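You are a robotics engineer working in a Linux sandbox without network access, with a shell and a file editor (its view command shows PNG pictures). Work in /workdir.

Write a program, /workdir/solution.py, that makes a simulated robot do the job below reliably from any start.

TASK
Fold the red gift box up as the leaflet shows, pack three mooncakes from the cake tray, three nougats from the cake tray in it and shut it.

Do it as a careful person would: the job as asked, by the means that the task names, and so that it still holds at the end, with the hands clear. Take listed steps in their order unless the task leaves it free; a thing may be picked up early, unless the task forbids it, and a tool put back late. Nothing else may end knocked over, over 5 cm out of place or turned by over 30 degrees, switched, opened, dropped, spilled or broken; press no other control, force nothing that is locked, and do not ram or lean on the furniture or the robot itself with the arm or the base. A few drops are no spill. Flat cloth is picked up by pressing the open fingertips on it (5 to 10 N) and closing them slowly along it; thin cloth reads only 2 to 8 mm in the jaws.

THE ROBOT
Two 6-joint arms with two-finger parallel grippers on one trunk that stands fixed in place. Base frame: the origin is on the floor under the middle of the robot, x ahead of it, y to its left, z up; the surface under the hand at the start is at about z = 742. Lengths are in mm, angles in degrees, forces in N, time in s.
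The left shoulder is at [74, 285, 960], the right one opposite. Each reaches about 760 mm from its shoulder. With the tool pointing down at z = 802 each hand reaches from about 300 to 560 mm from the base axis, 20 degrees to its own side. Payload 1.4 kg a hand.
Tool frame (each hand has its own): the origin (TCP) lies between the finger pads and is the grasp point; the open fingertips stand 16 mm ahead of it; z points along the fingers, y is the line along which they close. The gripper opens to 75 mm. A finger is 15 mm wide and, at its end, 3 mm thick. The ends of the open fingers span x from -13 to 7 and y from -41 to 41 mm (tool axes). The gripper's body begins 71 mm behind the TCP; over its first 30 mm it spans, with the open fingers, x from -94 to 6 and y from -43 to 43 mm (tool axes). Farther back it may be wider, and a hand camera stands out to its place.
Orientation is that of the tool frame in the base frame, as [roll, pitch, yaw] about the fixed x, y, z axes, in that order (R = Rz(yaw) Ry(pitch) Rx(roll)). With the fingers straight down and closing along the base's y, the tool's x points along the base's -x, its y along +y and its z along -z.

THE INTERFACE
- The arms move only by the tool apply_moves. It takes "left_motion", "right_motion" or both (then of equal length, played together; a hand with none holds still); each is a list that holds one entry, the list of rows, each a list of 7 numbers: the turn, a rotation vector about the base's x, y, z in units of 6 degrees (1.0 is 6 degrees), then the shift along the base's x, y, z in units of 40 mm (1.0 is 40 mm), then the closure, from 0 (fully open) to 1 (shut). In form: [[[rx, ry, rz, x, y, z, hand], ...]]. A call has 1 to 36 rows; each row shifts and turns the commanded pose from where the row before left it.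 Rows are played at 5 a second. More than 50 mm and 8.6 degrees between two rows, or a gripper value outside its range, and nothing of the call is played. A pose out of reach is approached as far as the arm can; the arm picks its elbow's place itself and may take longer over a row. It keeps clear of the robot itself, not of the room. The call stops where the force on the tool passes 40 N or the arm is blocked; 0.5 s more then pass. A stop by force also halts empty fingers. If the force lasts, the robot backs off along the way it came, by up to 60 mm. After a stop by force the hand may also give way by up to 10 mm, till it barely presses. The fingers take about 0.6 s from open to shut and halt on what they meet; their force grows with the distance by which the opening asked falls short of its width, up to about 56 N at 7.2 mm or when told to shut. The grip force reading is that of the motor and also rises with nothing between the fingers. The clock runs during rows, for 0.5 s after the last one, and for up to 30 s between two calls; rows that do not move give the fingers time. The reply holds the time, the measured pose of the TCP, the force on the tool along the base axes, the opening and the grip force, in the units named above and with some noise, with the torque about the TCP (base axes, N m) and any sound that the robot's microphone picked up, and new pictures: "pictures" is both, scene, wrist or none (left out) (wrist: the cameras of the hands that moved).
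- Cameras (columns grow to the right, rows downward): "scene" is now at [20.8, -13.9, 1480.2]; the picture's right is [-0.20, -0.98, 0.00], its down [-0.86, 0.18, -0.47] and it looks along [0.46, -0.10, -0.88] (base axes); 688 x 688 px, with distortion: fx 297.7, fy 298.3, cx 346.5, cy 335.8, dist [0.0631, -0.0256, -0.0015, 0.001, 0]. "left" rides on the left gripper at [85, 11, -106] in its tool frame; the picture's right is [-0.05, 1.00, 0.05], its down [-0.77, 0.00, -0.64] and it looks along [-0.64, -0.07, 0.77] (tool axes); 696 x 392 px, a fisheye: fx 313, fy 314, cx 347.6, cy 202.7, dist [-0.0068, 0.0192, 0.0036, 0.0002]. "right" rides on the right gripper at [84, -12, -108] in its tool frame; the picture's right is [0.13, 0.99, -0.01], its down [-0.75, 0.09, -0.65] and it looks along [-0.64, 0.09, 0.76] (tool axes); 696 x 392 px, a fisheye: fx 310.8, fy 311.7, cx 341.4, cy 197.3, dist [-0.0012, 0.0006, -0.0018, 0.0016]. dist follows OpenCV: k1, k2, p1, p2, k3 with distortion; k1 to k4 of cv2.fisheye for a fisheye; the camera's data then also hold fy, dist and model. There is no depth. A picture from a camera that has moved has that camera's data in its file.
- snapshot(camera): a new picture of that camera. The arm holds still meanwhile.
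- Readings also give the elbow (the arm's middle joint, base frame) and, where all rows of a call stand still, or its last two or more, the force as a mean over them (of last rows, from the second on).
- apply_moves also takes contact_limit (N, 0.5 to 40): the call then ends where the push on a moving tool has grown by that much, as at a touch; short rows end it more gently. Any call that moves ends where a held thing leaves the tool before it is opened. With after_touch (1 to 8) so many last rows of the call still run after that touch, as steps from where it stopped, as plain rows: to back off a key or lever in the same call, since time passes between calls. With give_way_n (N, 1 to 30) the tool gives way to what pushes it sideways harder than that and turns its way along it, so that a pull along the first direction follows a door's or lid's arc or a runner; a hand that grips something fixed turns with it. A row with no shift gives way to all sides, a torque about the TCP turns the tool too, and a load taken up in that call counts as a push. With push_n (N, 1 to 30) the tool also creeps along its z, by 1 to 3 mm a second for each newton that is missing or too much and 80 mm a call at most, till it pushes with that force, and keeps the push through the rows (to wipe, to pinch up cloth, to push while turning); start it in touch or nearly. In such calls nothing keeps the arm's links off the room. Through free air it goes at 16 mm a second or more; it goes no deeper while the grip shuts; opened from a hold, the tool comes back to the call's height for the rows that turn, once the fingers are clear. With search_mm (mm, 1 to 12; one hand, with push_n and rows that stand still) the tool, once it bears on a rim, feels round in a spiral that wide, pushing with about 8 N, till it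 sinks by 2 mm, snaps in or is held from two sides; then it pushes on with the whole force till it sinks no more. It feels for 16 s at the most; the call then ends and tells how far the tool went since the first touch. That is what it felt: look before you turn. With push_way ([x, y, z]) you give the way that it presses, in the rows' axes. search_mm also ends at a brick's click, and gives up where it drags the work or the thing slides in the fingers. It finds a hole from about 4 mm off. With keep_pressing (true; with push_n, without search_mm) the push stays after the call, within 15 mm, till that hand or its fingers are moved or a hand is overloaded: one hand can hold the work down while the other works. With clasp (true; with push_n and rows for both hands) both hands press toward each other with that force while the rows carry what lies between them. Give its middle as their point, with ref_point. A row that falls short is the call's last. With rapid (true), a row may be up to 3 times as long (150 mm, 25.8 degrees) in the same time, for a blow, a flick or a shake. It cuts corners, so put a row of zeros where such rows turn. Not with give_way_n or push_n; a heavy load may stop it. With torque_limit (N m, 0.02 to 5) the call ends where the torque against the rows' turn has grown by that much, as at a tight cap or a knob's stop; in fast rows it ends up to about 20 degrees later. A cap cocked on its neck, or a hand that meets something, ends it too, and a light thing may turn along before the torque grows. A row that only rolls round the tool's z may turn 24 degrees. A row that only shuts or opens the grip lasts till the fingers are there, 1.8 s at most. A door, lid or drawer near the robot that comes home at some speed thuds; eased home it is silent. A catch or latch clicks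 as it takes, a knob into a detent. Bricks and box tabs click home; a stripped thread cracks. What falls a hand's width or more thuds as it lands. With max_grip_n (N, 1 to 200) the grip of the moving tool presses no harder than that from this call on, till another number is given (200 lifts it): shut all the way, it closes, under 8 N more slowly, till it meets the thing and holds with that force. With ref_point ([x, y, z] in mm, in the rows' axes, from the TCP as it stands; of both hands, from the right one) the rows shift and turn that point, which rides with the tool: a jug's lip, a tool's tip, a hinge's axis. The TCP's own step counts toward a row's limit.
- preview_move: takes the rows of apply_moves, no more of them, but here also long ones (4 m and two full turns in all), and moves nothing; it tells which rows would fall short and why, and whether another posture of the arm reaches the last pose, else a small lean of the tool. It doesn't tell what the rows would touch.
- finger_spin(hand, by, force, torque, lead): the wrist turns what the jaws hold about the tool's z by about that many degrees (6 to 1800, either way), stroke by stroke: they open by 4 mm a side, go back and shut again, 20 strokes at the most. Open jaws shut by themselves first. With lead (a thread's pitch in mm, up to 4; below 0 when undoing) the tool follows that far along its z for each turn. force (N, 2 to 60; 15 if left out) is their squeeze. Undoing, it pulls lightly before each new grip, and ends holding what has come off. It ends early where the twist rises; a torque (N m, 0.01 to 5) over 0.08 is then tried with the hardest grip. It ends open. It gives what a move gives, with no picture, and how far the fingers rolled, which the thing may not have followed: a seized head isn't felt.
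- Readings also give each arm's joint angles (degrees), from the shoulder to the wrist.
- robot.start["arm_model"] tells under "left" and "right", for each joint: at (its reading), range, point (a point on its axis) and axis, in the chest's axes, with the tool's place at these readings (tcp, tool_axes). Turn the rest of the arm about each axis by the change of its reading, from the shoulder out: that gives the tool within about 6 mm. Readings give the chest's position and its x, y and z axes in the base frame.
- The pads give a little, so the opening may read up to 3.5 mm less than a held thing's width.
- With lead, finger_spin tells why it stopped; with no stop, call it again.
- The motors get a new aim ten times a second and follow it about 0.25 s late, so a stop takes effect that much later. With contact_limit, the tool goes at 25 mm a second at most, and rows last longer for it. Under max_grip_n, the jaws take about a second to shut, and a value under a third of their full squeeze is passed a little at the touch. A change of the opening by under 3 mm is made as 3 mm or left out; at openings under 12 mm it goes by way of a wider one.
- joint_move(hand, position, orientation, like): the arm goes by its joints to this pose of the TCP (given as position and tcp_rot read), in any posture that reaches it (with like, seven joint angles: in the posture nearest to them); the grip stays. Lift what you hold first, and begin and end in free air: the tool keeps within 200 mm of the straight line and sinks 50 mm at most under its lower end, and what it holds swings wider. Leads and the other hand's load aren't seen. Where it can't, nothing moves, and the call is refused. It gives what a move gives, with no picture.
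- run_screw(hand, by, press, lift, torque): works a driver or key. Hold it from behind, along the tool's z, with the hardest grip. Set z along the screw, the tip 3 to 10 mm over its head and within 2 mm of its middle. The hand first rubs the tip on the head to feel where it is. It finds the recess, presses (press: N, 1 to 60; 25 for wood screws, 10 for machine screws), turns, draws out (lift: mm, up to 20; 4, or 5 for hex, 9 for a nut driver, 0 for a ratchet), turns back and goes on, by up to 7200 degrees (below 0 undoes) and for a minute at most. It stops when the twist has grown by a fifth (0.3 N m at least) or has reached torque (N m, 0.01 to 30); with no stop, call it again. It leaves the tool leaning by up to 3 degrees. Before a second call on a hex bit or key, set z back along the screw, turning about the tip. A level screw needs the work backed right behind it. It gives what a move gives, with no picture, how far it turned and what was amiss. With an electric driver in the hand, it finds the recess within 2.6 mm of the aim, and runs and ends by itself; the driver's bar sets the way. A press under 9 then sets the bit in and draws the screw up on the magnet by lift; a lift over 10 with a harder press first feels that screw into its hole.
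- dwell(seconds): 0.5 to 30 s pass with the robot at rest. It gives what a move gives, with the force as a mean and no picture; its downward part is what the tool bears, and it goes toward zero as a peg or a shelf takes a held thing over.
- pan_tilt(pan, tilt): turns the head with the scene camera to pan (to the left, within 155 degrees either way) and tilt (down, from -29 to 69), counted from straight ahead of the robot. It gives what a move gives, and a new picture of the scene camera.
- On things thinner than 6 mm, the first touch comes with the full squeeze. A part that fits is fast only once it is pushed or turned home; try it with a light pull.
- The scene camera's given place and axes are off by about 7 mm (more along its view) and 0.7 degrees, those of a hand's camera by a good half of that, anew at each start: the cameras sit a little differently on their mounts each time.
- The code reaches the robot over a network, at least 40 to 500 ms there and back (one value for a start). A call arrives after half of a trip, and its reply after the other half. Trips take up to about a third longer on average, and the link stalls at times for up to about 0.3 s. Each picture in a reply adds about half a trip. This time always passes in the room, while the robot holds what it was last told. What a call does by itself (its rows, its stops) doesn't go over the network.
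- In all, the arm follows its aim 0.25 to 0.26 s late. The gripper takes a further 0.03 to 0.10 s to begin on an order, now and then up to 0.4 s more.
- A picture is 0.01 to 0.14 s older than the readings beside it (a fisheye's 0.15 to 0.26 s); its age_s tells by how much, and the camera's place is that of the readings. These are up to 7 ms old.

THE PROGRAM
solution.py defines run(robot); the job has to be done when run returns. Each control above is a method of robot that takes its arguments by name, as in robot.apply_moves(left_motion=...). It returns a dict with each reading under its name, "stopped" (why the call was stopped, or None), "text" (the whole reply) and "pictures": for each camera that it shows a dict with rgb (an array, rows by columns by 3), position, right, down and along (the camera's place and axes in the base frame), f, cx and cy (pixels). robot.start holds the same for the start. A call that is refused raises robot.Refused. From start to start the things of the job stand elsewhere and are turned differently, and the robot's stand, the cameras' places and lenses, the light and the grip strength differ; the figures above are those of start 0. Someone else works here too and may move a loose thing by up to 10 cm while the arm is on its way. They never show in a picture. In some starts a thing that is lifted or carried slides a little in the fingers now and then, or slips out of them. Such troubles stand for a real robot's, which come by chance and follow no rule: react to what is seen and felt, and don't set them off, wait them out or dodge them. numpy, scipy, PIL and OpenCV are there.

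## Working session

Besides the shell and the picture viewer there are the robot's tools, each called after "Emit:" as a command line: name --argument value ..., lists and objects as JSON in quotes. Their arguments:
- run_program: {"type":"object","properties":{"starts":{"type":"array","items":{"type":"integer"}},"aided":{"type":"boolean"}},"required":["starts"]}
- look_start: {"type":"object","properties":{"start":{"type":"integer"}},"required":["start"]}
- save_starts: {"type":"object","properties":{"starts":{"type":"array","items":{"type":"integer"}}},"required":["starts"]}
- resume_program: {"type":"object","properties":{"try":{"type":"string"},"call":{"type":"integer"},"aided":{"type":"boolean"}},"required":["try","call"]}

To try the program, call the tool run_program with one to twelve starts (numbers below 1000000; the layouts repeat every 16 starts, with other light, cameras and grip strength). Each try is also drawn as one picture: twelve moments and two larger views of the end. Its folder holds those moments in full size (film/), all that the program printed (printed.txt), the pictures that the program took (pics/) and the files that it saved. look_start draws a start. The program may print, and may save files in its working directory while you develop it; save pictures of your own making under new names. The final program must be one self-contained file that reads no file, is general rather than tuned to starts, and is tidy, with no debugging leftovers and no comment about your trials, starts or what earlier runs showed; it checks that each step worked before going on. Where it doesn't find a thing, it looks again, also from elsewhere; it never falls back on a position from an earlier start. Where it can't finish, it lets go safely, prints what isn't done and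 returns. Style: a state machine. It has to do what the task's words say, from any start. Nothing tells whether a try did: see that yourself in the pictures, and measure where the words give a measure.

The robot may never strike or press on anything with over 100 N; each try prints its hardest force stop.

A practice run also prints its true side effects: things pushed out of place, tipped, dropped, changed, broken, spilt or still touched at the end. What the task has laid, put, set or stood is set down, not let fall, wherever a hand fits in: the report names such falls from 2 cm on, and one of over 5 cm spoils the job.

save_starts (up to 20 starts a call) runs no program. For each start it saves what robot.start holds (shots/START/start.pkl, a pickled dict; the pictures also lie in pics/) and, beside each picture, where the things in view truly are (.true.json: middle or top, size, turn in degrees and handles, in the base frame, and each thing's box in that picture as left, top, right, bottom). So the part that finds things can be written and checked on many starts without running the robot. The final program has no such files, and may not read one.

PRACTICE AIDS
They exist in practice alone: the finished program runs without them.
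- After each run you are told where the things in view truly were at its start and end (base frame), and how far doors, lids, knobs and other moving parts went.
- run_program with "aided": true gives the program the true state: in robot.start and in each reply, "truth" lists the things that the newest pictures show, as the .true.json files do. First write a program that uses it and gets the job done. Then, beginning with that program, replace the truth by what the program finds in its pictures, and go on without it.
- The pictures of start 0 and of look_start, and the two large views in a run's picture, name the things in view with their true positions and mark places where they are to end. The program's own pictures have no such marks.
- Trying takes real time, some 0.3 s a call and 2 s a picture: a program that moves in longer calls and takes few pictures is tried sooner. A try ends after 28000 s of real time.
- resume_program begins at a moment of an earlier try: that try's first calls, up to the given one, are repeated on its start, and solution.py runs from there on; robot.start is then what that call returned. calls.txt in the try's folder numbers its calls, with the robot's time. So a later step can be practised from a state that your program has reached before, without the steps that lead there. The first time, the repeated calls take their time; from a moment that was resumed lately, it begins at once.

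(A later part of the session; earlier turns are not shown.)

```bash
cd /workdir && cat src/b_sight.py
```

```text
# ---------------------------------------------------------------- seeing

TABLE_HEIGHT = 742.0


def table_grid(height, step):
    x, y = np.meshgrid(np.arange(100, 950, step), np.arange(-700, 900, step), indexing="ij")
    return np.stack([x, y, np.full(x.shape, height)], -1)


def disc(radius):
    return cv2.getStructuringElement(cv2.MORPH_ELLIPSE, (2 * radius + 1,) * 2)


def sample(image, pixels):
    """The values of an image at these pixels; zero outside it."""
    count = pixels.size // 2
    rows = np.resize(np.clip(pixels, -9, 9999).astype(np.float32), (count // 256 + 1, 256, 2))
    values = cv2.remap(np.float32(image), rows, None, cv2.INTER_LINEAR)
    return values.reshape(-1, *image.shape[2:])[:count].reshape(pixels.shape[:-1] + image.shape[2:])


class View:
    """One picture, with the postures in which the arms were read."""

    def __init__(self, camera, picture, postures):
        self.camera, self.picture, self.postures = camera, picture, postures
        axes = Rotation.from_matrix(np.column_stack([picture[key] for key in ("right", "down", "along")]))
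        self.pose = self.given = frame(axes.as_matrix(), picture["position"])
        rgb = cv2.GaussianBlur(np.asarray(picture["rgb"], np.float32), (0, 0), 0.7)
        table = sample(rgb, self.project(table_grid(TABLE_HEIGHT, 10)[20:60, 25:130]))
        white = np.median(np.r_[table[table.min(2) > np.maximum(0.68 * table.max(2), 90)], [(128, 128, 128)] * 20], 0)
        self.rgb = rgb * np.float32(white.mean() / white)
        red, green, blue = np.moveaxis(self.rgb, -1, 0)
        self.redness = (red - green) / (red + green + 30)
        self.colours = {  # mooncakes are wrapped in yellow and nougats in green
            "mooncake": (np.minimum(red, green) - blue - np.maximum(0.7 * red - green, 0)) / (np.maximum(red, green) + 20),
            "nougat": (1.5 * green - red - 0.5 * blue) / (green + 20) * (green > 1.12 * red),
        }
        dark = ((self.rgb.max(2) < 100) & (red - green < 22)).astype(np.uint8)
        hidden = cv2.dilate(cv2.erode(dark, disc(2 if camera == "scene" else 4)), disc(4 if camera == "scene" else 8))
        if camera == "scene":
            for posture in postures.values():
                for point in np.concatenate([np.linspace(*posture.points[i:i + 2], 12) for i in (1, 2)]):
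                    radius = 55 * picture["f"] / ((point - self.pose[:3, 3]) @ self.pose[:3, 2])
                    centre = np.clip(self.project(point + 25 * Z), -999, 1999)
                    cv2.circle(hidden, centre.astype(int).tolist(), int(abs(radius)), 1, -1)
            deck = [(x, y, DECK_TOP) for x in (0, DECK_FRONT + 25) for y in (-450, 0, 450)]
            cv2.fillConvexPoly(hidden, cv2.convexHull(self.project(np.array(deck)).astype(np.int32)), 1)
        self.clear = 1 - hidden.astype(np.float32)
        cakes = cv2.erode(np.uint8(np.maximum(*self.colours.values()) > 0.3), disc(1))
        self.bare = self.clear * (1 - cv2.dilate(cakes, disc(3 if camera == "scene" else 12)))
        self.card = np.clip((self.redness - 0.16) * 15, -1, 1) * self.bare

    def project(self, points):
        x, y, z = np.moveaxis((points - self.pose[:3, 3]) @ self.pose[:3, :3], -1, 0)
        lens = self.picture
        k = lens["dist"]
        if lens["model"] == "fisheye":
            radius = np.hypot(x, y) + 1e-9
            angle = np.minimum(np.arctan2(radius, z), 1.6)
            scale = angle * np.polyval([*k[::-1], 1], angle ** 2) / radius
            u, v = x * scale, y * scale
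        else:
            x, y = x / z, y / z
            square = np.minimum(x * x + y * y, 3)
            scale = np.polyval([k[4], k[1], k[0], 1], square)
            u = x * scale + 2 * k[2] * x * y + k[3] * (square + 2 * x * x)
            v = y * scale + 2 * k[3] * x * y + k[2] * (square + 2 * y * y)
        return np.stack([lens["cx"] + lens["f"] * u, lens["cy"] + lens["fy"] * v], -1)

    def fingertip(self, tip, root):
        """The pixel of the dark fingertip that is expected at `tip`."""
        tip, root = self.project(np.array([tip, root]))
        grid = tip + np.stack(np.meshgrid(*[np.arange(-80, 80, 0.4)] * 2), -1)
        dark = (sample(self.rgb, grid).max(2) < 95).astype(np.uint8)
        labels = cv2.connectedComponents(cv2.morphologyEx(dark, cv2.MORPH_OPEN, disc(3)))[1]
        pixels = grid[labels == np.bincount(labels[(length(grid - root) < 15) & (labels > 0)], minlength=1).argmax()]
        ahead = pixels @ unit(tip - root)
        return pixels[ahead > ahead.max() - 1.5].mean(0) + 0.7 * unit(tip - root)

    def find_card(self, angles, box):
        """The pose at which card that is folded so covers the most red; `box` stands unless another is clearly better."""
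        points = card_balls(panel_poses(np.eye(4), angles))[:, :3]
        points = points + 0.03 * (points.mean(0) - points)
        grid = table_grid(box[2, 3], 5)
        middle = grid.reshape(-1, 3)[cv2.GaussianBlur(sample(self.card, self.project(grid)), (0, 0), 20).argmax()]

        def pose(trials):
            return frame(turn(Z, trials[..., 3]), trials[..., :3]) @ frame(origin=points.mean(0) * (-1, -1, 0))

        def score(poses):
            return sample(self.card, self.project(apply(poses, points))).mean(-1)

        matches = [(box, score(box) + 0.12)]
        for yaw in range(0, 360, 90):
            best, match = climb(lambda trials: score(pose(trials)), np.r_[middle, yaw], (80, 80, 0, 50), 160, 7)
            matches.append((pose(best), match - 0.001 * abs(wrapped(best[3] - bearing(box[:, 0]), 360))))
        return max(matches, key=lambda match: match[1])[0]

    def cover(self, poses, names):
        """The pixels that these panels cover."""
        mask = np.zeros(self.redness.shape, np.uint8)
        for name in names:
            outline = self.project(apply(poses[name], MARK_PLACE[MARK_PANEL == list(PANELS).index(name)]))
            cv2.fillPoly(mask, [outline.round().astype(np.int32)], 1)
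        return mask

    def edges(self, poses, marks=slice(None)):
        """Those marks at which red should end in this picture: panel, point, pixel, direction and scale."""
        stack = np.array(list(poses.values()))
        panel, eye = MARK_PANEL[marks], self.pose[:3, 3]
        rotation = stack[panel, :3, :3]
        points = np.einsum("nij,nj->ni", rotation, MARK_PLACE[marks]) + stack[panel, :3, 3]
        outward, face = np.einsum("nij,nj->ni", rotation, MARK_NORMAL[marks]), rotation[:, :, 2]
        sight = unit(eye - points)
        facing = (face * sight).sum(1)
        points = points + face * np.sign(facing)[:, None] * CARD / 2
        pixels, along, beyond = self.project(np.array([points, points + np.cross(face, outward), points + outward]))
        across = unit(along - pixels)[:, ::-1] * (1, -1)
        across *= np.sign((across * (beyond - pixels)).sum(1))[:, None]
        scale = self.picture["f"] / length(eye - points)
        covered, backed = np.zeros((2, len(points)), bool)
        for index, (pose, (starts, _, normals)) in enumerate(zip(stack, BORDERS)):
            origin = (eye - pose[:3, 3]) @ pose[:3, :3]
            rays = np.array([points - eye, points + 4 * outward - eye]) @ pose[:3, :3]
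            share = -origin[2] / (rays[..., 2] + 1e-9)
            outside = ((origin + share[..., None] * rays) @ normals.T - (starts * normals).sum(1)).max(2)
            met = (share > 0) & (panel != index)
            covered |= met[0] & (outside[0] < 3) & (share[0] < 1)
            backed |= met[1] & (outside[1] < 1)
        cut_shows = MARK_CUT[marks] & ((outward * sight).sum(1) * CARD * scale > 0.7) & (points[:, 2] > stack[0, 2, 3] + 8)
        keep = ~covered & (~backed | cut_shows) & (abs(facing) > 0.12) & (sample(self.bare, pixels) > 0.99)
        return panel[keep], points[keep], pixels[keep], across[keep], scale[keep]

    def steps(self, pixels, across, offsets):
        """How sharply red ends at each offset from each pixel."""
        line = pixels[:, None] + offsets[..., None] * across[:, None]
        before, after = line - 1.2 * across[:, None], line + 1.2 * across[:, None]
        inside = sample(self.redness, before)
        return (inside - sample(self.redness, after)) * (inside > 0.12) * (sample(self.bare, after) > 0.99)


class Belief:
    """A Kalman filter over the box's pose and creases and over the errors of arms and cameras."""

    SPREAD = {
        "box": [30, 30, 10, 5],
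        "folds": [0.2] * len(FOLDS),
        "scene": [5, 5, 9, 0.7, 0.7, 0.7],
        **{hand: [1.0, 1.0, 1.0, 2.5, 2.5, 2.5] for hand in HANDS},
        **{hand + " sag": [0.01, 0.1, 0.1, 0.7, 0.7, 0.01] for hand in HANDS},
        **{hand + " camera": [0.4, 0.4, 0.4, 0.4, 0.4, 0.4] for hand in HANDS},
    }
    PLAY = np.array([0.15, 0.1, 0.1, 0.4, 0.4, 0.4])

    def __init__(self):
        ends = np.cumsum([len(spread) for spread in self.SPREAD.values()])
        self.slot = {key: np.arange(end - len(self.SPREAD[key]), end) for key, end in zip(self.SPREAD, ends)}
        self.mean = np.zeros(ends[-1])
        self.mean[2] = TABLE_HEIGHT
        self.covariance = np.diag(np.concatenate(list(self.SPREAD.values())) ** 2.0)
        self.mount, self.play = {}, dict.fromkeys(("scene", *HANDS), 0)

    @property
    def box(self):
        *origin, yaw = self.mean[self.slot["box"]]
        return frame(turn(Z, yaw), origin)

    @property
    def angles(self):
        return dict(zip(FOLDS, self.mean[self.slot["folds"]]))

    def poses(self, angles=()):
        return panel_poses(self.box, {**self.angles, **dict(angles)})

    def expect_box(self, pose, spread):
        slot = self.slot["box"][[0, 1, 3]]
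        self.mean[slot] = *pose[:2, 3], bearing(pose[:, 0])
        self.covariance[slot, slot] += (spread * np.array([1, 1, 0.4])) ** 2

    def expect_fold(self, name, angle, spread=6):
        index = self.slot["folds"][FOLDS.index(name)]
        self.mean[index] = angle
        self.covariance[index, :] = self.covariance[:, index] = 0
        self.covariance[index, index] = spread ** 2

    def loosen(self, spread):
        """Allow for the box having shifted and its bent creases having crept."""
        slot = self.slot["folds"]
        self.covariance[slot, slot] += (spread * np.where(self.mean[slot] > 15, 0.4, 0.1)) ** 2
        self.expect_box(self.box, spread)

    def arm_error(self, hand, posture):
        """The motion from where a hand is read to where it is."""
        sag = self.mean[self.slot[hand + " sag"]] * posture.weight()
        return posture.displacement(self.mean[self.slot[hand]] + sag + self.play[hand])

    def find_mount(self, view):
        """Find how a hand camera sits from its open fingertips; tell whether they were seen."""
        hand = view.postures[view.camera].pose
        tips, roots = np.array([[(2, y, -1.8) for y in (-38.7, 38.7)], [(-3, y, -30) for y in (-41, 41)]])
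        seen = [view.fingertip(*apply(hand, pair)) for pair in zip(tips, roots)]
        fit = least_squares(lambda shift: (view.project(apply(hand, tips - shift)) - seen).ravel(), np.zeros(3))
        if length(fit.x) < 20 and abs(fit.fun).max() < 1.5:
            self.mount[view.camera] = fit.x
        return view.camera in self.mount

    def place(self, view):
        """Put a view's camera where it is believed to be."""
        if view.camera == "scene":
            error, anchor = self.mean[self.slot["scene"]], view.given
            view.anchor = view.pose = anchor @ frame(turn(error[3:], 1), error[:3])
        else:
            error, posture = self.mean[self.slot[view.camera + " camera"]], view.postures[view.camera]
            view.anchor = self.arm_error(view.camera, posture) @ posture.pose
            mount = frame(turn(error[3:], 1), error[:3] + self.mount[view.camera])
            view.pose = view.anchor @ mount @ np.linalg.inv(posture.pose) @ view.given
        return view

    def find_folds(self, views, states):
        """Set creases to that of the states at which the box's outline and edges fit the pictures best."""
        moving = [name for name in PANELS if any(carried_by(fold, name) for fold in states[0])]
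        marks = np.isin(MARK_PANEL, [list(PANELS).index(name) for name in moving])
        trials = [self.poses(state) for state in states]
        scores = np.array([-3.0 * sum(abs(state[name] - self.angles[name]) for name in state) for state in states])
        for view in map(self.place, views):
            votes = view.card * (1 - cv2.dilate(view.cover(trials[0], set(PANELS) - set(moving)), disc(2)))
            pixel = length(apply(trials[0][moving[0]], PANELS[moving[0]].hinge) - view.pose[:3, 3]) / view.picture["f"]
            for number, poses in enumerate(trials):
                _, _, pixels, across, scale = view.edges(poses, marks)
                steps = view.steps(pixels, across, (1 + 1.5 * scale[:, None]) * np.linspace(-1, 1, 7)).max(1)
                scores[number] += (votes * view.cover(poses, moving)).sum() * pixel ** 2 + 200 * (np.clip(steps, 0, 0.12) - 0.04).sum()
        for name, angle in states[scores.argmax()].items():
            self.expect_fold(name, angle, 3)

    def sensitivity(self, view, poses, edges):
        """How far each edge moves in a picture with each number of the state, and with the joints' play."""
        panel, points, pixels, across, _ = edges
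        shift = ((view.project(points + 0.1 * np.eye(3)[:, None]) - pixels) * across).sum(2).T * 10

        def turning(centres, axes):
            return np.radians(np.cross(points, shift) @ axes.T + shift @ np.cross(centres, axes).T)

        rows, play = np.zeros((len(points), len(self.mean))), np.zeros((len(points), 6))
        rows[:, self.slot["box"]] = np.c_[shift, turning(self.box[:3, 3], Z[None])]
        hinges = np.array([apply(poses[name], PANELS[name].hinge) for name in FOLDS])
        axes = np.array([poses[name][:3, :3] @ np.cross(PANELS[name].outward, Z) for name in FOLDS])
        rows[:, self.slot["folds"]] = turning(hinges, axes) * CARRIES[panel]
        camera = -np.c_[shift @ view.anchor[:3, :3], turning(view.anchor[:3, 3], view.anchor[:3, :3].T)]
        if view.camera == "scene":
            rows[:, self.slot["scene"]] = camera
        else:
            posture = view.postures[view.camera]
            play = -turning(posture.points, posture.axes)
            rows[:, self.slot[view.camera]] = play
            rows[:, self.slot[view.camera + " sag"]] = play * posture.weight()
            rows[:, self.slot[view.camera + " camera"]] = camera
        return rows, play

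    def update(self, views):
        """Fit the model's edges to pictures, searching ever more narrowly; tell what share of them was found."""
        size = len(self.mean)
        prior = np.r_[self.mean, np.zeros(6 * len(views))]
        spread = np.diag(np.r_[np.zeros(size), np.tile(self.PLAY ** 2, len(views))])
        spread[:size, :size] = self.covariance
        state, stiffness = prior.copy(), np.linalg.inv(spread)
        for width in (2.5, 1.8, 1.2, 0.8, 0.5, 0.3, 0.15, 0, 0):
            poses = self.poses()
            information, pull, matches = stiffness.copy(), stiffness @ (prior - state), [False]
            for number, view in enumerate(views):
                own = slice(size + 6 * number, size + 6 * number + 6)
                self.play[view.camera] = state[own]
                edges = self.place(view).edges(poses)
                _, _, pixels, across, scale = edges
                if len(pixels) < 10:
                    continue
                rows = np.zeros((len(pixels), len(state)))
                rows[:, :size], rows[:, own] = self.sensitivity(view, poses, edges)
                reach = np.clip(width * np.sqrt(((rows @ spread) * rows).sum(1)), 2 + scale, 60)
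                shares = np.linspace(-1, 1, 81)
                steps = view.steps(pixels, across, reach[:, None] * shares)
                best = (steps / (1 + shares ** 2)).argmax(1)
                found = (steps.max(1) > 0.05) & (abs(shares[best]) < 1)
                miss = reach * shares[best]
                weight = found / (1 + (3 * shares[best]) ** 2) / (4 + 4 * scale ** 2 + reach ** 2 / 4)
                information += (rows.T * weight) @ rows
                pull += rows.T @ (weight * miss)
                matches += list(found)
            state += np.linalg.solve(information, pull)
            self.mean = state[:size].copy()
        self.covariance = np.linalg.inv(information)[:size, :size]
        return np.mean(matches)
```

```bash
cd /workdir && cat src/bb_things.py src/c_arms.py src/d_plan.py
```

```text
# ---------------------------------------------------------------- cakes, tray and table

KINDS = ("mooncake", "nougat")
CAKE_SIZE, CAKE_SHAPE = 47.0, np.array([1, 1, 0.43])
TRAY_FLOOR, TRAY_RIM = 4.0, 12.0
Cake = namedtuple("Cake", "kind foot yaw size match")
Tray = namedtuple("Tray", "pose size match")
Table = namedtuple("Table", "normals offsets")


def make_wrapper():
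    """Points on a cake of size one, with their normals and areas; the band on its top counts against its colour."""
    def scatter(count):
        return [((index + 0.5) / count - 0.5, (index * 0.618034 + 0.5 / count) % 1 - 0.5) for index in range(count)]

    patches = [((x, y, 1), Z, (-0.3 if 0.24 < x < 0.47 and abs(y) < 0.45 else 1) / 144) for x, y in scatter(144)]
    for normal in (X, Y, -X, -Y):
        patches += [(normal / 2 + x * np.cross(normal, Z) + (y + 0.5) * Z, normal, CAKE_SHAPE[2] / 55) for x, y in scatter(55)]
    return [np.array(column, float) for column in zip(*patches)]


WRAPPER_PLACE, WRAPPER_NORMAL, WRAPPER_AREA = make_wrapper()
RIM_NORMAL = np.repeat([X, Y, -X, -Y], 17, 0)
RIM_PLACE = RIM_NORMAL / 2 + scaled(np.tile(np.linspace(-0.42, 0.42, 17), 4), np.cross(Z, RIM_NORMAL))


def fit_cake(view, guess, spread, sizes=7):
    """The cake near a guess that fits a picture best."""
    colour, sight = view.colours[guess.kind], unit(view.pose[:3, 3] - guess.foot)
    around = guess.foot + WRAPPER_PLACE * (guess.size * CAKE_SHAPE + (spread, spread, 0))
    full = max(np.percentile(sample(colour, view.project(around)), 93), 0.25)
    votes = np.clip(6 * colour / full - 2.7, -1, 1) * np.maximum(view.clear, colour > full / 2)

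    def score(trials):
        turns, sizes = turn(Z, -trials[:, 3]), trials[:, 4]
        points = trials[:, None, :3] + sizes[:, None, None] * (WRAPPER_PLACE * CAKE_SHAPE) @ turns
        shown = np.maximum(WRAPPER_NORMAL @ turns @ sight, 0) * WRAPPER_AREA
        return dot(sample(votes, view.project(points)), shown) * (sizes / guess.size) ** 2

    best, match = climb(score, np.r_[guess.foot, 0, guess.size], (spread, spread, 0, 200, sizes))
    return Cake(guess.kind, best[:3], *best[3:], match)


def find_cakes(view, floor):
    """The cakes that a picture shows, best first: patches of their colour that are as large as a cake and no larger."""
    grid, cakes = table_grid(floor, 4), []
    for kind in KINDS:
        patch = np.float32(sample(view.colours[kind], view.project(grid + 17 * Z)) > 0.17)
        fill = cv2.blur(patch, (9, 9)) * (cv2.dilate(cv2.blur(patch, (31, 31)), disc(35)) < 0.8) * (grid[..., 0] < 750)
        while fill.max() > 0.45:
            place = grid.reshape(-1, 3)[fill.argmax()]
            cake = fit_cake(view, Cake(kind, place, 0, CAKE_SIZE, 0), 12)
            cakes += [cake] * int(cake.match > 0.3 and all(length(cake.foot - known.foot) > 36 for known in cakes))
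            fill[length(grid - cake.foot) < 40] = 0
    return sorted(cakes, key=lambda cake: -cake.match)


def cake_balls(cakes):
    corners = np.array(list(product((-0.36, 0, 0.36), (-0.36, 0, 0.36), (0.25,))))
    return balls_at(np.reshape([cake.foot + cake.size * corners @ turn(Z, -cake.yaw) for cake in cakes], (-1, 3)), 8)


def fit_tray(view, middle, cakes, spread):
    """The tray near a point of the table: its rim is a thin dark line around the cakes."""
    grey, free = np.log(view.rgb.mean(2) + 10), np.uint8(view.card < -0.5)
    corners = cake_balls(cakes)[:, :3]
    for pixel in view.project(corners):
        cv2.circle(free, pixel.round().astype(int).tolist(), 4, 0, -1)

    def tray(trials, match=0):
        return Tray(frame(turn(Z, trials[..., 3]), trials[..., :3]), trials[..., 4:], match)

    def score(trials):
        pose, size, _ = tray(trials)
        pixels = view.project(np.array([apply(pose, RIM_PLACE * size[:, None] + out * RIM_NORMAL + 6 * Z) for out in (-2, -11, 7)]))
        shades = sample(grey, pixels)
        line = np.clip(shades[1:] - shades[0], -0.04, 0.1).mean(0) * sample(free, pixels).min(0)
        outside = (abs(apply(np.linalg.inv(pose), corners)) - size[:, None] / 2)[..., :2].max(2) + 8
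        return 10 * line.mean(1) - 0.002 * np.clip(outside, 0, 10).sum(1)

    fits = [climb(score, np.r_[middle, yaw, 190, 268, 0], (spread, spread, 0, 12, 22, 26, 0)) for yaw in range(0, 180, 20)]
    return tray(*max(fits, key=lambda fit: fit[1]))


def rim_balls(tray):
    return balls_at(apply(tray.pose, RIM_PLACE * tray.size - 3 * RIM_NORMAL + 7 * Z), 5)


def find_table(view, points):
    """The right and the front edge of the table on which these points lie. An edge may hide behind the deck."""
    def score(normals, offsets, places):
        line = scaled(offsets, normals)[:, None] + scaled(places, np.cross(Z, normals)[:, None]) + points[0, 2] * Z
        pixels = view.project(line + scaled([[[5], [13], [21]], [[-5], [-13], [-21]]], normals)[..., None, :])
        pixels = np.moveaxis(pixels, 2, 0)
        step = length(np.diff(np.median(sample(view.rgb, pixels), 2), axis=1))[:, 0]
        return ((np.minimum(step, 14 + 0.1 * step) - 9) * (sample(view.card, pixels).max((1, 2)) < -0.5)).mean(1)

    def right_score(trials):
        normals = heading(trials[:, 0])
        return score(normals, (normals @ points.T).min(1) - trials[:, 1], -np.arange(330, 900, 15))

    (yaw, beyond), _ = climb(right_score, np.array([90, 330]), (30, 290))
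    normals = heading(np.array([yaw, yaw - 90]))
    right, front = (normals @ points.T).min(1) - (beyond, 20)
    fronts = np.arange(front, 0, -2)
    scores = score(np.tile(normals[1], (len(fronts), 1)), fronts, right + np.arange(20, 1300, 15))
    return Table(normals, np.array([right, fronts[scores.argmax()]]))


def inset(table, points):
    """How far points lie inside the table's edges."""
    return (points @ table.normals.T - table.offsets).min(-1)


def find_clutter(view, height, known):
    """Balls that cover what else stands on the table: coloured things, and the leaflet with its two large red pictures."""
    grid = table_grid(height, 5)
    pixels = view.project(grid)
    rgb, apart = sample(view.rgb, pixels), gap(balls_at(grid[:, :, None], 0), known) > 30
    cold = (rgb[..., 1] > 1.4 * rgb[..., 0] + 10) & apart
    balls = [balls_at(grid[::5, ::5][cv2.erode(np.uint8(cold), disc(3))[::5, ::5] > 0] + 20 * Z, 35)]
    pictures = cv2.morphologyEx(np.uint8((sample(view.redness, pixels) > 0.25) & apart), cv2.MORPH_OPEN, disc(4))
    count, labels = cv2.connectedComponents(pictures)
    middles = sorted((grid[labels == label].mean(0) for label in range(1, count)), key=lambda middle: middle[0])[:2]
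    if len(middles) == 2:
        along = unit(np.subtract(*sorted(middles, key=lambda middle: -middle[1])))
        foot = frame(turn(Z, bearing(along) - 90), np.mean(middles, 0))
        balls.append(balls_at(apply(foot, [(0.3 * z - 45, y, z) for y in range(-200, 193, 32) for z in range(0, 260, 40)]), 30))
    return np.concatenate(balls)

# ---------------------------------------------------------------- moving

Goal = namedtuple("Goal", "pose opening force", defaults=(None, np.zeros(3)))


def within_reach(hand, pose):
    """The pose, with the fingers leaning outward as far as the arm needs."""
    for _ in range(15):
        posture = Posture(hand, pose)
        if posture.angles[2] > 30 and posture.angles[3] < 80:
            break
        pose = about(pose[:3, 3], posture.axes[1], -3) @ pose
    return pose


def raised(goal, height):
    return goal._replace(pose=shifted(goal.pose, height * Z))


def placed(origin, goal):
    return Goal(origin @ goal.pose, goal.opening, origin[:3, :3] @ goal.force)


class Arms:
    """Moves the hands to true poses, and leads the soft joints so that they give a wanted force."""

    def __init__(self, robot, belief):
        self.robot, self.belief, self.reading = robot, belief, robot.start
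        self.command = {hand: self.read(hand) for hand in HANDS}
        self.opening = {hand: self.width(hand) for hand in HANDS}
        self.heard = ""

    def note(self, reading):
        self.reading = reading
        self.heard += "".join(re.findall(r"heard:.*", reading["text"]))

    def read(self, hand):
        rotation = Rotation.from_euler("xyz", self.reading[hand + "_tcp_rot"], degrees=True)
        return frame(rotation.as_matrix(), self.reading[hand + "_position"]) @ TIP

    def pose(self, hand):
        return self.belief.arm_error(hand, Posture(hand, self.read(hand))) @ self.read(hand)

    def tip(self, hand):
        return self.pose(hand)[:3, 3]

    def width(self, hand):
        return self.reading[hand + "_gripper_width"]

    def carries(self, hand):
        return self.opening[hand] < 1 and self.width(hand) > 15

    def force(self, hand):
        return np.array(self.reading[hand + "_contact_force"])

    def aim(self, hand, goal):
        pose = goal.pose
        for _ in range(2):
            pose = np.linalg.inv(self.belief.arm_error(hand, Posture(hand, pose))) @ goal.pose
        return Posture(hand, pose).led(goal.force)

    def move(self, step=40.0, settle=0, options=(), **paths):
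        """Take hands through lists of goals, `step` mm a row; tell why that was stopped, if it was."""
        track = {hand: [(self.command[hand], self.opening[hand])] for hand in paths}
        for goals in zip(*paths.values()):
            legs = {hand: between(track[hand][-1][0], self.aim(hand, goal)) for hand, goal in zip(paths, goals)}
            count = int(max(max(length(spin) / 8, length(shift) / step) for spin, shift in legs.values())) + 1
            for (hand, (spin, shift)), goal in zip(legs.items(), goals):
                pose, opening = track[hand][-1]
                change = 0 if goal.opening is None else goal.opening - opening
                track[hand] += [(frame(turn(spin, share) @ pose[:3, :3], pose[:3, 3] + share * shift),
                                 opening + share * change) for share in np.arange(1, count + 1) / count]
        for points in track.values():
            points += points[-1:] * settle
        for first in range(0, len(points) - 1, 36):
            parts = {hand: points[first:first + 37] for hand, points in track.items()}
            motions = {hand + "_motion": [list(map(self.row, part, part[1:]))] for hand, part in parts.items()}
            self.note(self.robot.apply_moves(**motions, **dict(options)))
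            short = {hand: int(row) for hand, row in re.findall(r"(\w+) hand out of reach.*?row (\d+)", self.reading["text"])}
            for hand, part in parts.items():
                self.command[hand], self.opening[hand] = part[min(short.values(), default=-1) - (hand in short)]
            if self.reading["stopped"] and not short:
                self.command = {hand: self.read(hand) for hand in HANDS}
            if self.reading["stopped"] or short:
                raise Trouble(self.reading["stopped"] or "a hand fell short of its goal")

    @staticmethod
    def row(start, end):
        spin, shift = between(*(pose @ np.linalg.inv(TIP) for pose, _ in (start, end)))
        return np.r_[spin / 6, shift / 40, np.clip(1 - end[1] / OPEN, 0, 1)].tolist()

    def route(self, hand, goal, height):
        """Goals that take a hand up to a height, across, and down; it turns at the end that is on its own side."""
        start, end = (within_reach(hand, shifted(pose, Z * max(height - pose[2, 3], 0)))
                      for pose in (self.pose(hand), goal.pose))
        yaws = [bearing(posture.axes[1]) - 90 + HANDS[hand] * posture.angles[5]
                for posture in (Posture(hand, start), Posture(hand, end))]
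        lean, shift = between(*(frame(turn(Z, -yaw) @ pose[:3, :3], pose[:3, 3]) for yaw, pose in zip(yaws, (start, end))))
        goals = []
        for share in np.linspace(0, 1, 9):
            turned = np.clip(2 * share - (shift[1] * HANDS[hand] > 0), 0, 1)
            spin = turn(Z, np.interp(turned, (0, 1), yaws)) @ turn(lean, turned) @ turn(Z, -yaws[0])
            pose = within_reach(hand, frame(spin @ start[:3, :3], start[:3, 3] + share * shift))
            if 0 < share < 1:
                pose = shifted(pose, X * max(20 - deck_gap(Posture(hand, pose).balls(OPEN)), 0))
            goals.append(Goal(pose, np.interp(share, (0, 1), (self.opening[hand], goal.opening))))
        return goals + [goal]

    def travel(self, height, **goals):
        """Take hands over a height to their goals; one waits where it would come near the other."""
        self.belief.play.update(dict.fromkeys(goals, 0))
        routes = {hand: [Goal(self.pose(hand), self.opening[hand])] for hand in HANDS}
        for hand, goal in goals.items():
            routes[hand] += self.route(hand, goal, height)
        left, right = ([Posture(hand, goal.pose).balls(goal.opening) for goal in routes[hand]] for hand in HANDS)
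        timings = {(0, 0): (25, [])}
        for i, j in list(np.ndindex(len(left), len(right)))[1:]:
            room, steps = max((timings[key] for key in ((i - 1, j - 1), (i - 1, j), (i, j - 1)) if key in timings),
                              key=lambda timing: timing[0] - 0.5 * len(timing[1]))
            timings[i, j] = min(room, gap(left[i], right[j])), steps + [dict(left=i, right=j)]
        self.move(48, 1, **{hand: [routes[hand][step[hand]] for step in timings[i, j][1]] for hand in goals})
        for hand in goals:  # rows are relative, so in free air their sum is drawn toward the reading
            spin, shift = between(self.command[hand], self.read(hand))
            lost = length(spin) > 2.5 or length(shift) > 10
            self.command[hand] = self.read(hand) if lost else shifted(self.command[hand], 0.25 * shift)

    def touch(self, **goals):
        """Lower hands through their goals until they bear on something; tell how far above the goals that is."""
        self.move(20, **{hand: [Goal(shifted(goal.pose, height * Z)) for height in (15, 8, 3)] for hand, goal in goals.items()})
        friction, heights = {hand: np.clip(self.force(hand)[2], 0, 6) for hand in goals}, {}
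        for height in np.arange(1, -16, -1.5):
            self.move(**{hand: [Goal(shifted(goals[hand].pose, height * Z), None, -2 * Z)] for hand in goals.keys() - heights})
            for hand in goals.keys() - heights:
                if self.force(hand)[2] > friction[hand] + 4:
                    heights[hand] = self.tip(hand)[2] - goals[hand].pose[2, 3]
            if len(heights) == len(goals):
                return heights
        raise Trouble("the fingertips found nothing to bear on")

    def wait(self, seconds):
        self.note(self.robot.dwell(seconds=seconds))

    def view(self, camera):
        picture = self.robot.snapshot(camera=camera)["pictures"][camera]
        return View(camera, picture, {hand: Posture(hand, self.read(hand)) for hand in HANDS})



# ---------------------------------------------------------------- choosing how to work

Way = namedtuple("Way", "cost choice goals")
Work = namedtuple("Work", "strokes holds", defaults=(None,))
Plan = namedtuple("Plan", "cost ways")
Room = namedtuple("Room", "table obstacles")


def shortage(room, least, ample):
    """The cost of having less than ample room."""
    return np.where(room < least, np.inf, np.maximum(ample - room, 0))


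class Ways:
    """Ways for a hand to do something, each with equally many goals; at the first it keeps clear of obstacles."""

    def __init__(self, ways, obstacles=NOTHING, hands=tuple(HANDS)):
        self.ways, self.hands = list(ways), hands
        self.poses, self.openings, self.forces = (np.array([[goal[part] for goal in way.goals] for way in self.ways])
                                                  for part in range(3))
        room = gap(hand_balls(self.poses[:, 0], self.openings[:, 0]), obstacles)
        self.costs = [way.cost for way in self.ways] + shortage(room, 2, 15)

    def rate(self, hand, origin, room, bound):
        """The cost, the number and the swept balls of each way that costs an arm less than a bound, cheapest first."""
        numbers = np.flatnonzero(self.costs < bound)
        numbers = numbers[Posture(hand, origin @ self.poses[numbers]).margin.min(1) > 5]
        if not len(numbers):
            return []
        posture, openings, forces = Posture(hand, origin @ self.poses[numbers]), self.openings[numbers], self.forces[numbers]
        led = Posture(hand, posture.led(forces @ origin[:3, :3].T))  # the robot also judges the pose that is asked of it
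        balls = np.concatenate([posture.balls(openings), led.balls(openings)[:, :, 8:]], 2)
        near = room.obstacles[length(room.obstacles[:, :2] - balls[:, :, 0, :2].mean((0, 1))) < 330]
        inside = inset(room.table, balls[:, :, :2, :3]).min(2)
        footing = np.where((abs(inside + 35) < 15) & (openings > 0), 25, shortage(inside, 28, 45))  # not on the table's rim
        costs = (self.costs[numbers] + 1.5 * shortage(np.minimum(posture.margin, led.margin).min(1), 5, 18)
                 + 0.02 * (length(forces) * shortage(posture.angles[..., 2], 0, 60)).max(1)  # a stretched arm misreads forces
                 + np.where(self.poses[numbers, :, 2, 3] < 6, footing, 0).max(1)
                 + shortage(np.minimum(deck_gap(balls) - 10, gap(balls[:, :, :20], near)).min(1), 2, 15))
        return [(costs[index], numbers[index], balls[index, :, 8:].reshape(-1, 4))
                for index in np.argsort(costs) if costs[index] < bound]


def plan(work, origin, room, bound=999):
    """The cheapest stroke of one hand and, where the work needs it, the way for the other hand to hold against it."""
    best = Plan(bound, {})
    for hand in work.strokes.hands:
        strokes = work.strokes.rate(hand, origin, room, best.cost)[:20]
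        if strokes and not work.holds:
            best = Plan(strokes[0][0], {hand: work.strokes.ways[strokes[0][1]]})
        holds = strokes and work.holds and work.holds.rate(other(hand), origin, room, best.cost - strokes[0][0])
        if not holds:
            continue
        costs, numbers, balls = map(np.array, zip(*holds))
        for cost, number, swept in strokes:
            push = work.strokes.ways[number].goals[1]
            twist = abs(np.cross(push.pose[:3, 3] - work.holds.poses[numbers, 0, :3, 3], push.force)[:, 2])
            totals = cost + costs + 0.08 * shortage(-twist, -600, 0)
            rough = totals + shortage(gap(balls[:, 7:10], swept), 20, 45)  # by the camera and the wrist alone
            batch = np.argsort(rough)[:min((rough < best.cost).sum(), 80)]
            sums = totals[batch] + shortage(gap(balls[batch], swept), 20, 45)
            if sums.min(initial=np.inf) < best.cost:
                hold = work.holds.ways[numbers[batch[sums.argmin()]]]
                best = Plan(sums.min(), {hand: work.strokes.ways[number], other(hand): hold})
    return best
```

```bash
cd /workdir && cat src/e_ways.py
```

```text
# ---------------------------------------------------------------- what the hands do, in the box frame

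HOLD, PRISE, DRAG = 20, 12, 7
SET = 0.595  # the share of a bend that a crease keeps
FLOOR_SPOTS = list(product(range(-76, 77, 38), range(-62, 63, 31)))
LID_SPOTS = list(product(range(-76, 77, 38), range(152, 250, 24)))
LEANS = [(0, np.eye(3))] + [(lean, turn(heading(toward), lean)) for lean in (14, 26) for toward in range(0, 360, 45)]
ROWS = {"mooncake": 38, "nougat": -27}
ELBOW_ROOM = 225  # what folding needs to either side of the robot's middle
Hook = namedtuple("Hook", "along side pitch lean opening")

# Stages of rolling the front: the angles of the front wall and of the knee above it, the opening, the push inward and down.
ROLL = ((54, 32, 62), (72, 45, 62, 3, 1), (82, 56, 62, 3, 2), (90, 66, 62, 2.5, 3), (91, 80, 62, 1, 4), (90, 90, 62, 0, 5),
        (90, 104, 60, 0, 5), (90, 112, 56, 0, 5), (90, 120, 48, 0, 5), (90, 128, 40, 0, 5), (90, 136, 35, 0, 5),
        (90, 146, 30, 0, 4), (90, 158, 23, 0, 2), (90, 170, 16, 0, 1))
# Stages of shutting: the angles of the back wall and of the lid, and how far from its end the lid is pushed.
SWING = ((55, 8, 42), (72, 12, 42), (88, 14, 40), (90, 28, 36), (90, 42, 34), (90, 56, 33))
TUCK = ((90, 64, 32), (90, 70, 31), (90, 76, 30), (90, 81, 29))
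SEAT = ((90, 86, 28), (90, 90, 27))
# The way (y, z, load) of the fingers that hold the front wall down and then guide the lid's flap in behind it.
GUIDE = ((-81, 55.5, 12), (-81, 60), (-70, 58), (-72, 49), (-78, 60), (-100, 100))


def presses(spots, obstacles, load=HOLD, motions=(np.eye(4),)):
    """The ways to press shut fingertips on one of these spots of the card, and to take it through motions."""
    stances = [(lean, frame(tilt @ attitude(yaw))) for lean, tilt in LEANS for yaw in range(0, 360, 45)]
    tracks = [(spot, motions @ frame(origin=(*spot, CARD / 2))) for spot in spots]
    return Ways((Way(0.3 * lean, spot, [Goal(pose, 0, -load * Z) for pose in track @ stance])
                 for spot, track in tracks for lean, stance in stances), obstacles)


def holds(spots, angles, *states):
    """The ways to hold the card down while its creases pass through these states."""
    return presses(spots, np.unique(np.concatenate([standing({**angles, **state}) for state in ({}, *states)]), axis=0))


def sliding(angles, motion, contents):
    """Dragging the card over the table: with one fingertip, or with two far apart to turn it."""
    drags = partial(presses, obstacles=np.r_[standing(angles), contents], load=DRAG,
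                    motions=blend(np.eye(4), motion, np.linspace(0, 1, 4)))
    if abs(bearing(motion[:, 0])) < 1:
        return Work(drags([(0, 66)] if angles["back wall"] > 10 else [(0, 66), (0, 105)]))
    return Work(drags(list(product((-60, 0, 60), (190, 250)))), drags(list(product((-50, 0, 50), (-55, 0)))))


def on_panel(crease, hook, angle, overlap=0.0, effort=1.0):
    """The goal of open fingers whose outer pad raises a panel by its cut edge, and then pushes it over."""
    lean = np.interp(angle, (40, 70, 90, 135), (hook.lean, 0, 0, 18))
    opening = np.interp(angle, (45, 100), (hook.opening, 25))
    edge = crease.middle + hook.along * crease.axis + crease.depth * crease.radial(angle) - CARD / 2 * crease.onward(angle)
    point = edge - overlap * crease.radial(max(angle, 90 - lean)) + opening / 2 * crease.onward(90 - lean)
    force = crease.push(angle, crease.depth - 8) - np.interp(angle, (15, 35, 65), (6, 4, 0)) * crease.radial(angle)
    rotation = turn(crease.axis, -lean) @ attitude(bearing(crease.axis * hook.side), hook.pitch)
    return Goal(frame(rotation, point), opening, effort * force)


def prising(crease, hook, angle):
    push = np.interp(angle, (2, 12), (7, PRISE))
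    return on_panel(crease, hook, angle)._replace(force=np.interp(angle, (0, 12), (-1, 2)) * Z - push * crease.flat)


def beside_panel(crease, hook, room=5.0, angle=0.0, overlap=0.0):
    goal = on_panel(crease, hook, angle, overlap, 0)
    return goal._replace(pose=shifted(goal.pose, room * crease.flat))


def creasing(angles, name, target):
    """Bending a panel whose crease lies on the table."""
    crease, ways = Crease(angles, name), []
    places = (-22, 0, 22) if name == "inner wall" else crease.places  # between its tabs
    for along, side, pitch, jaws in product(places, (1, -1), (-10, 0, 12), ((10, 40), (6, 72))):
        hook = Hook(along, side, pitch, *jaws)
        goals = [beside_panel(crease, hook), prising(crease, hook, 40)]
        goals += [on_panel(crease, hook, angle, 9) for angle in np.linspace(55, target, 3)]
        ways.append(Way(0.1 * abs(along) + hook.lean + 0.8 * abs(pitch), hook, goals))
    spots = LID_SPOTS if carried_by("lid", name) else FLOOR_SPOTS
    return Work(Ways(ways), holds(spots, angles, {name: min(target, 90)}, {name: target}))


def peg(rotation, point, force):
    """The goal of shut fingers whose flanks push at a point."""
    return Goal(frame(rotation, point) @ frame(origin=(5, 0, 16)), 0, force)


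def on_ear(crease, rotation, angle, room=0):
    """The goal of shut fingers that turn an ear in; they first push on its end, which does not tip the side over."""
    radius, behind, thrust = (np.interp(angle, (0, 20, 45, 90, 135), table)
                              for table in ((65, 64, 60, 42, 42), (0, 2, 6, 7, 11), (2, 4, 2.5, 0, 0)))
    point = (crease.middle + 14 * crease.axis * np.sign(crease.axis[2]) + radius * crease.radial(angle)
             - behind * crease.onward(angle) + room * crease.flat)
    return peg(rotation, point, (crease.push(angle, radius) - thrust * crease.radial(angle)) * (room == 0))


def on_side(ear, rotation, room):
    """The goal of shut fingers that push the side with this ear upright."""
    signs = np.sign(ear.middle)
    return peg(rotation, signs * (113 + room, 62, 50), -2 * signs * X * (room == 0))


def tucking(angles, name, target):
    """Turning an ear in and righting its side."""
    crease, ways = Crease(angles, name), []
    for (lean, tilt), slant in product(LEANS, (60, 85, 240, 265)):
        rotation = tilt @ attitude(bearing(crease.radial(slant)))
        goals = [on_ear(crease, rotation, angles[name], 9), *(on_ear(crease, rotation, angle) for angle in (20, 70, target)),
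                 on_side(crease, rotation, 28)]
        ways.append(Way(0.5 * lean + 40 * max(rotation[2, 0], 0), rotation, goals))
    return Work(Ways(ways), holds(FLOOR_SPOTS, angles, {name: 90}, {name: target}))


def on_front(crease, along, side, wall, knee, opening, inward=0.0, down=0.0, lean=0, room=0):
    """The goal of fingers that roll the front up: the inner one pushes the inner wall over, the outer one backs the wall."""
    angle = wall + knee
    root = crease.middle + along * crease.axis + 53.1 * crease.radial(wall) + 6.8 * crease.radial(wall + knee / 2)
    point = root + 49.6 * crease.radial(angle) - 14 * crease.radial(max(angle, 90)) - CARD / 2 * crease.onward(angle)
    point += (np.interp(angle, (90, 170, 200), (5, 3, 0)) + opening / 2 + room) * crease.flat
    rotation = turn(crease.axis, -lean) @ attitude(bearing(side * crease.axis))
    return Goal(frame(rotation, point), opening, -inward * crease.flat - down * Z)


def paddling(crease, along, side, wall, knee):
    """The goals of shut fingers that raise the front by the inner wall's edge, and then push below the knee."""
    at = partial(on_front, crease, along, side, opening=0, lean=18)
    goals = [at(wall, knee, room=12)]
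    goals += [at(angle, knee + more, inward=3, down=0.5) for angle, more in ((8, 7), (20, 14), (35, 18), (52, 21), (62, 22))
              if angle > wall]
    for out, up, inward in ((105, 66, 0), (105, 14, 0), (70, 20, 3), (50, 28, 4), (38, 35, 5), (22, 42, 5.5), (3, 44, 5.5)):
        point = crease.middle + along * crease.axis + out * crease.flat + up * Z
        goals.append(Goal(frame(goals[0].pose[:3, :3], point), 0, -inward * crease.flat))
    return goals


def astride(crease, along, side, height, opening=10.5, pitch=-24):
    """The goal of fingers on either side of the rolled front; pitched back, the hand itself comes down on the ridge."""
    point = crease.middle + along * crease.axis + height * Z + (CARD - opening) / 2 * crease.flat
    return Goal(frame(attitude(bearing(side * crease.axis), pitch), point), opening)


def rolling(angles):
    """Raising the front wall, rolling the inner wall over the ears and pressing its tabs home."""
    crease, ways = Crease(angles, "front wall"), []
    for offset, side in product((55, 75), (1, -1)):
        place = crease, -offset * side, side
        paddle = paddling(*place, angles["front wall"], angles["wall top"] + angles["inner wall"])
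        goals = [*paddle[:2], paddle[-1], *(on_front(*place, *stage) for stage in ROLL[::4]), astride(*place, 10)]
        ways.append(Way(0.2 * offset, place, goals))
    return Work(Ways(ways), holds(FLOOR_SPOTS, angles, {"front wall": 90, "wall top": 20, "inner wall": 70}))


def on_wing(sign, roll, angle, opening, effort=0):
    """The goal of fingers that pinch a wing of the lid to bend the back wall up."""
    wall = about(PANELS["back wall"].hinge, X, angle)
    rotation = turn(X, angle / 6) @ attitude(-90, 0, roll)
    return Goal(frame(rotation, apply(wall, (93 * sign, 200, 22))), opening, effort * wall[:3, :3] @ (0, 1, 2.5))


def hoisting(angles):
    """Raising the back wall with the lid on it."""
    stages = (angles["back wall"], 40), (40, 0, 1), (70, 0, 1)
    ways = (Way(0.5 * abs(grip[1]), grip, [on_wing(*grip, *stage) for stage in stages]) for grip in product((1, -1), (-10, 0, 10)))
    return Work(Ways(ways), holds(FLOOR_SPOTS, angles, {"back wall": 70}))


def on_lid(crease, along, spin, wall, lid, overlap, room=0, down=0):
    """The goal of shut fingers that push the lid over from behind."""
    angle = wall + lid
    end, slope = crease.middle + along * crease.axis + 53.3 * crease.radial(wall) + 163 * crease.radial(angle), max(angle, 64)
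    lean, pitch = (np.interp(angle, (70, 180), ends) for ends in ((40, 28), (18, 0)))
    rotation = turn(crease.axis, -lean) @ attitude(bearing(crease.flat) + spin, pitch)
    push = 1.5 * crease.onward(angle) + np.interp(angle, (60, 70, 120, 140), (0, 0.4, 0.4, 0)) * crease.radial(angle)
    point = end - overlap * crease.radial(slope) - (4.5 + room) * crease.onward(slope)
    return Goal(frame(rotation, point), 0, push * (room == 0) - down * Z)


def on_ridge(along, yaw, pitch, y, z, load=0):
    return Goal(frame(turn(X, 26) @ attitude(yaw, pitch), (along, y, z)), 0, -load * Z)


def shutting(angles):
    """Swinging the lid over while the other hand holds the front wall and guides the flap."""
    crease, start = Crease(angles, "back wall"), (angles["back wall"], angles["lid"], 0, 12)
    strokes = (Way(0.1 * abs(place[1]), place, [on_lid(*place, *stage) for stage in (start, SEAT[-1], *SWING[::2])])
               for place in product([crease], (-25, 0, 25), (-90, 90)))
    guides = (Way(0.1 * abs(place[0]) + 0.8 * abs(place[2]), place, [on_ridge(*place, *stage) for stage in GUIDE])
              for place in product((-40, 0, 40), (0, 180), (-12, 0, 12)))
    return Work(Ways(strokes), Ways(guides))


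def at_cake(foot, yaw, height, opening):
    """Pitched like this, the slanted edges of the fingers stay clear of other cakes and of the walls."""
    return Goal(frame(attitude(yaw, 18), foot + height * Z), opening)


def cell(kind, x):
    return np.array([x, ROWS[kind], CARD / 2])


def packing(box, hand):
    """Reaching all the places of the cakes."""
    goals = [at_cake(cell(kind, x), 180 * (box[0, 0] < 0), 70, 0) for kind in KINDS for x in (-55, 55)]
    return Work(Ways([Way(0, None, goals + [raised(goal, -62) for goal in goals])], hands=[hand]))


def shoves(normal, distance, cost):
    """The ways to push the shut box along one of its axes with both open fingertips, and to draw them back."""
    wall = -(abs(normal) @ (103, 88, 0) + 4) * normal + 22 * Z
    return [Way(cost, distance * normal, [Goal(frame(attitude(bearing(normal) + yaw, pitch), wall + ahead * normal), 72, push * normal)
                                          for ahead, push in ((-14, 0), (distance / 2, 1), (distance, 1), (distance - 14, 0))])
            for yaw, pitch in ((0, 42), (180, -8))]


# ---------------------------------------------------------------- what a hand does at the tray

def on_rim(tray, number, yaw, pitch):
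    point = RIM_PLACE[number] * tray.size - 3 * RIM_NORMAL[number] + (TRAY_FLOOR + 1) * Z
    return Goal(tray.pose @ frame(attitude(bearing(RIM_NORMAL[number]) + yaw, pitch), point), 34)


def rim_grips(tray, shift):
    """The ways to move the tray by its rim; it swings least when drawn in line with its middle."""
    for grip in product(range(len(RIM_PLACE)), (90, -90), (0, 15, 30)):
        start = on_rim(tray, *grip)
        lever = start.pose[:3, 3] - tray.pose[:3, 3]
        cost = 0.3 * abs(np.cross(lever, unit(shift))[2]) + 10 * (lever @ shift < 0) + 0.3 * grip[2]
        yield Way(cost, grip, [start._replace(pose=shifted(start.pose, share * shift)) for share in (0, 0.5, 1)])


def parking(tray, hand, room):
    """The nearest place for the tray that leaves room for folding and keeps its cakes within reach."""
    middle, rim = tray.pose[:3, 3], rim_balls(tray)[::2]
    shifts = np.array(list(product(range(-200, 161, 10), range(0, 361, 10), [0]))) * (1, HANDS[hand], 1)
    points = rim[:, :3] + shifts[:, None]
    costs = (0.3 * length(shifts) + np.maximum(ELBOW_ROOM - (HANDS[hand] * points[..., 1]).min(1), 0)
             + np.maximum(abs(length((middle + shifts - FOOT[hand])[:, :2]) - 380) - 50, 0))
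    for number in np.argsort(costs):
        gaps = gap(balls_at(rim[:, :3] + np.linspace(0, shifts[number], 8)[:, None], 5), room.obstacles)
        if gaps.min() > min(gaps[0] - 4, 10) and inset(room.table, points[number]).min() >= min(inset(room.table, rim[:, :3]).min(), -15):
            return middle + shifts[number]


def cake_grips(cakes, kinds, tray, box, hand):
    """The ways to take a cake of these kinds, the cheaper the more room the fingers have; one astray in the box comes first."""
    for cake in (cake for cake in cakes if cake.kind in kinds):
        around = np.r_[rim_balls(tray), cake_balls([known for known in cakes if known is not cake])]
        for yaw in cake.yaw + np.arange(0, 360, 90):
            goals = [at_cake(cake.foot, yaw, height, cake.size + 15) for height in (2, 50)]
            room = gap(hand_balls(*goals[0][:2])[:2], around)
            cost = 2 * max(15 - room, 0) + 0.05 * abs(wrapped(yaw - azimuth(hand, cake.foot)))
            yield Way(cost + 100 * (length(cake.foot - box[:3, 3]) > 110), (cake, yaw), goals)
```

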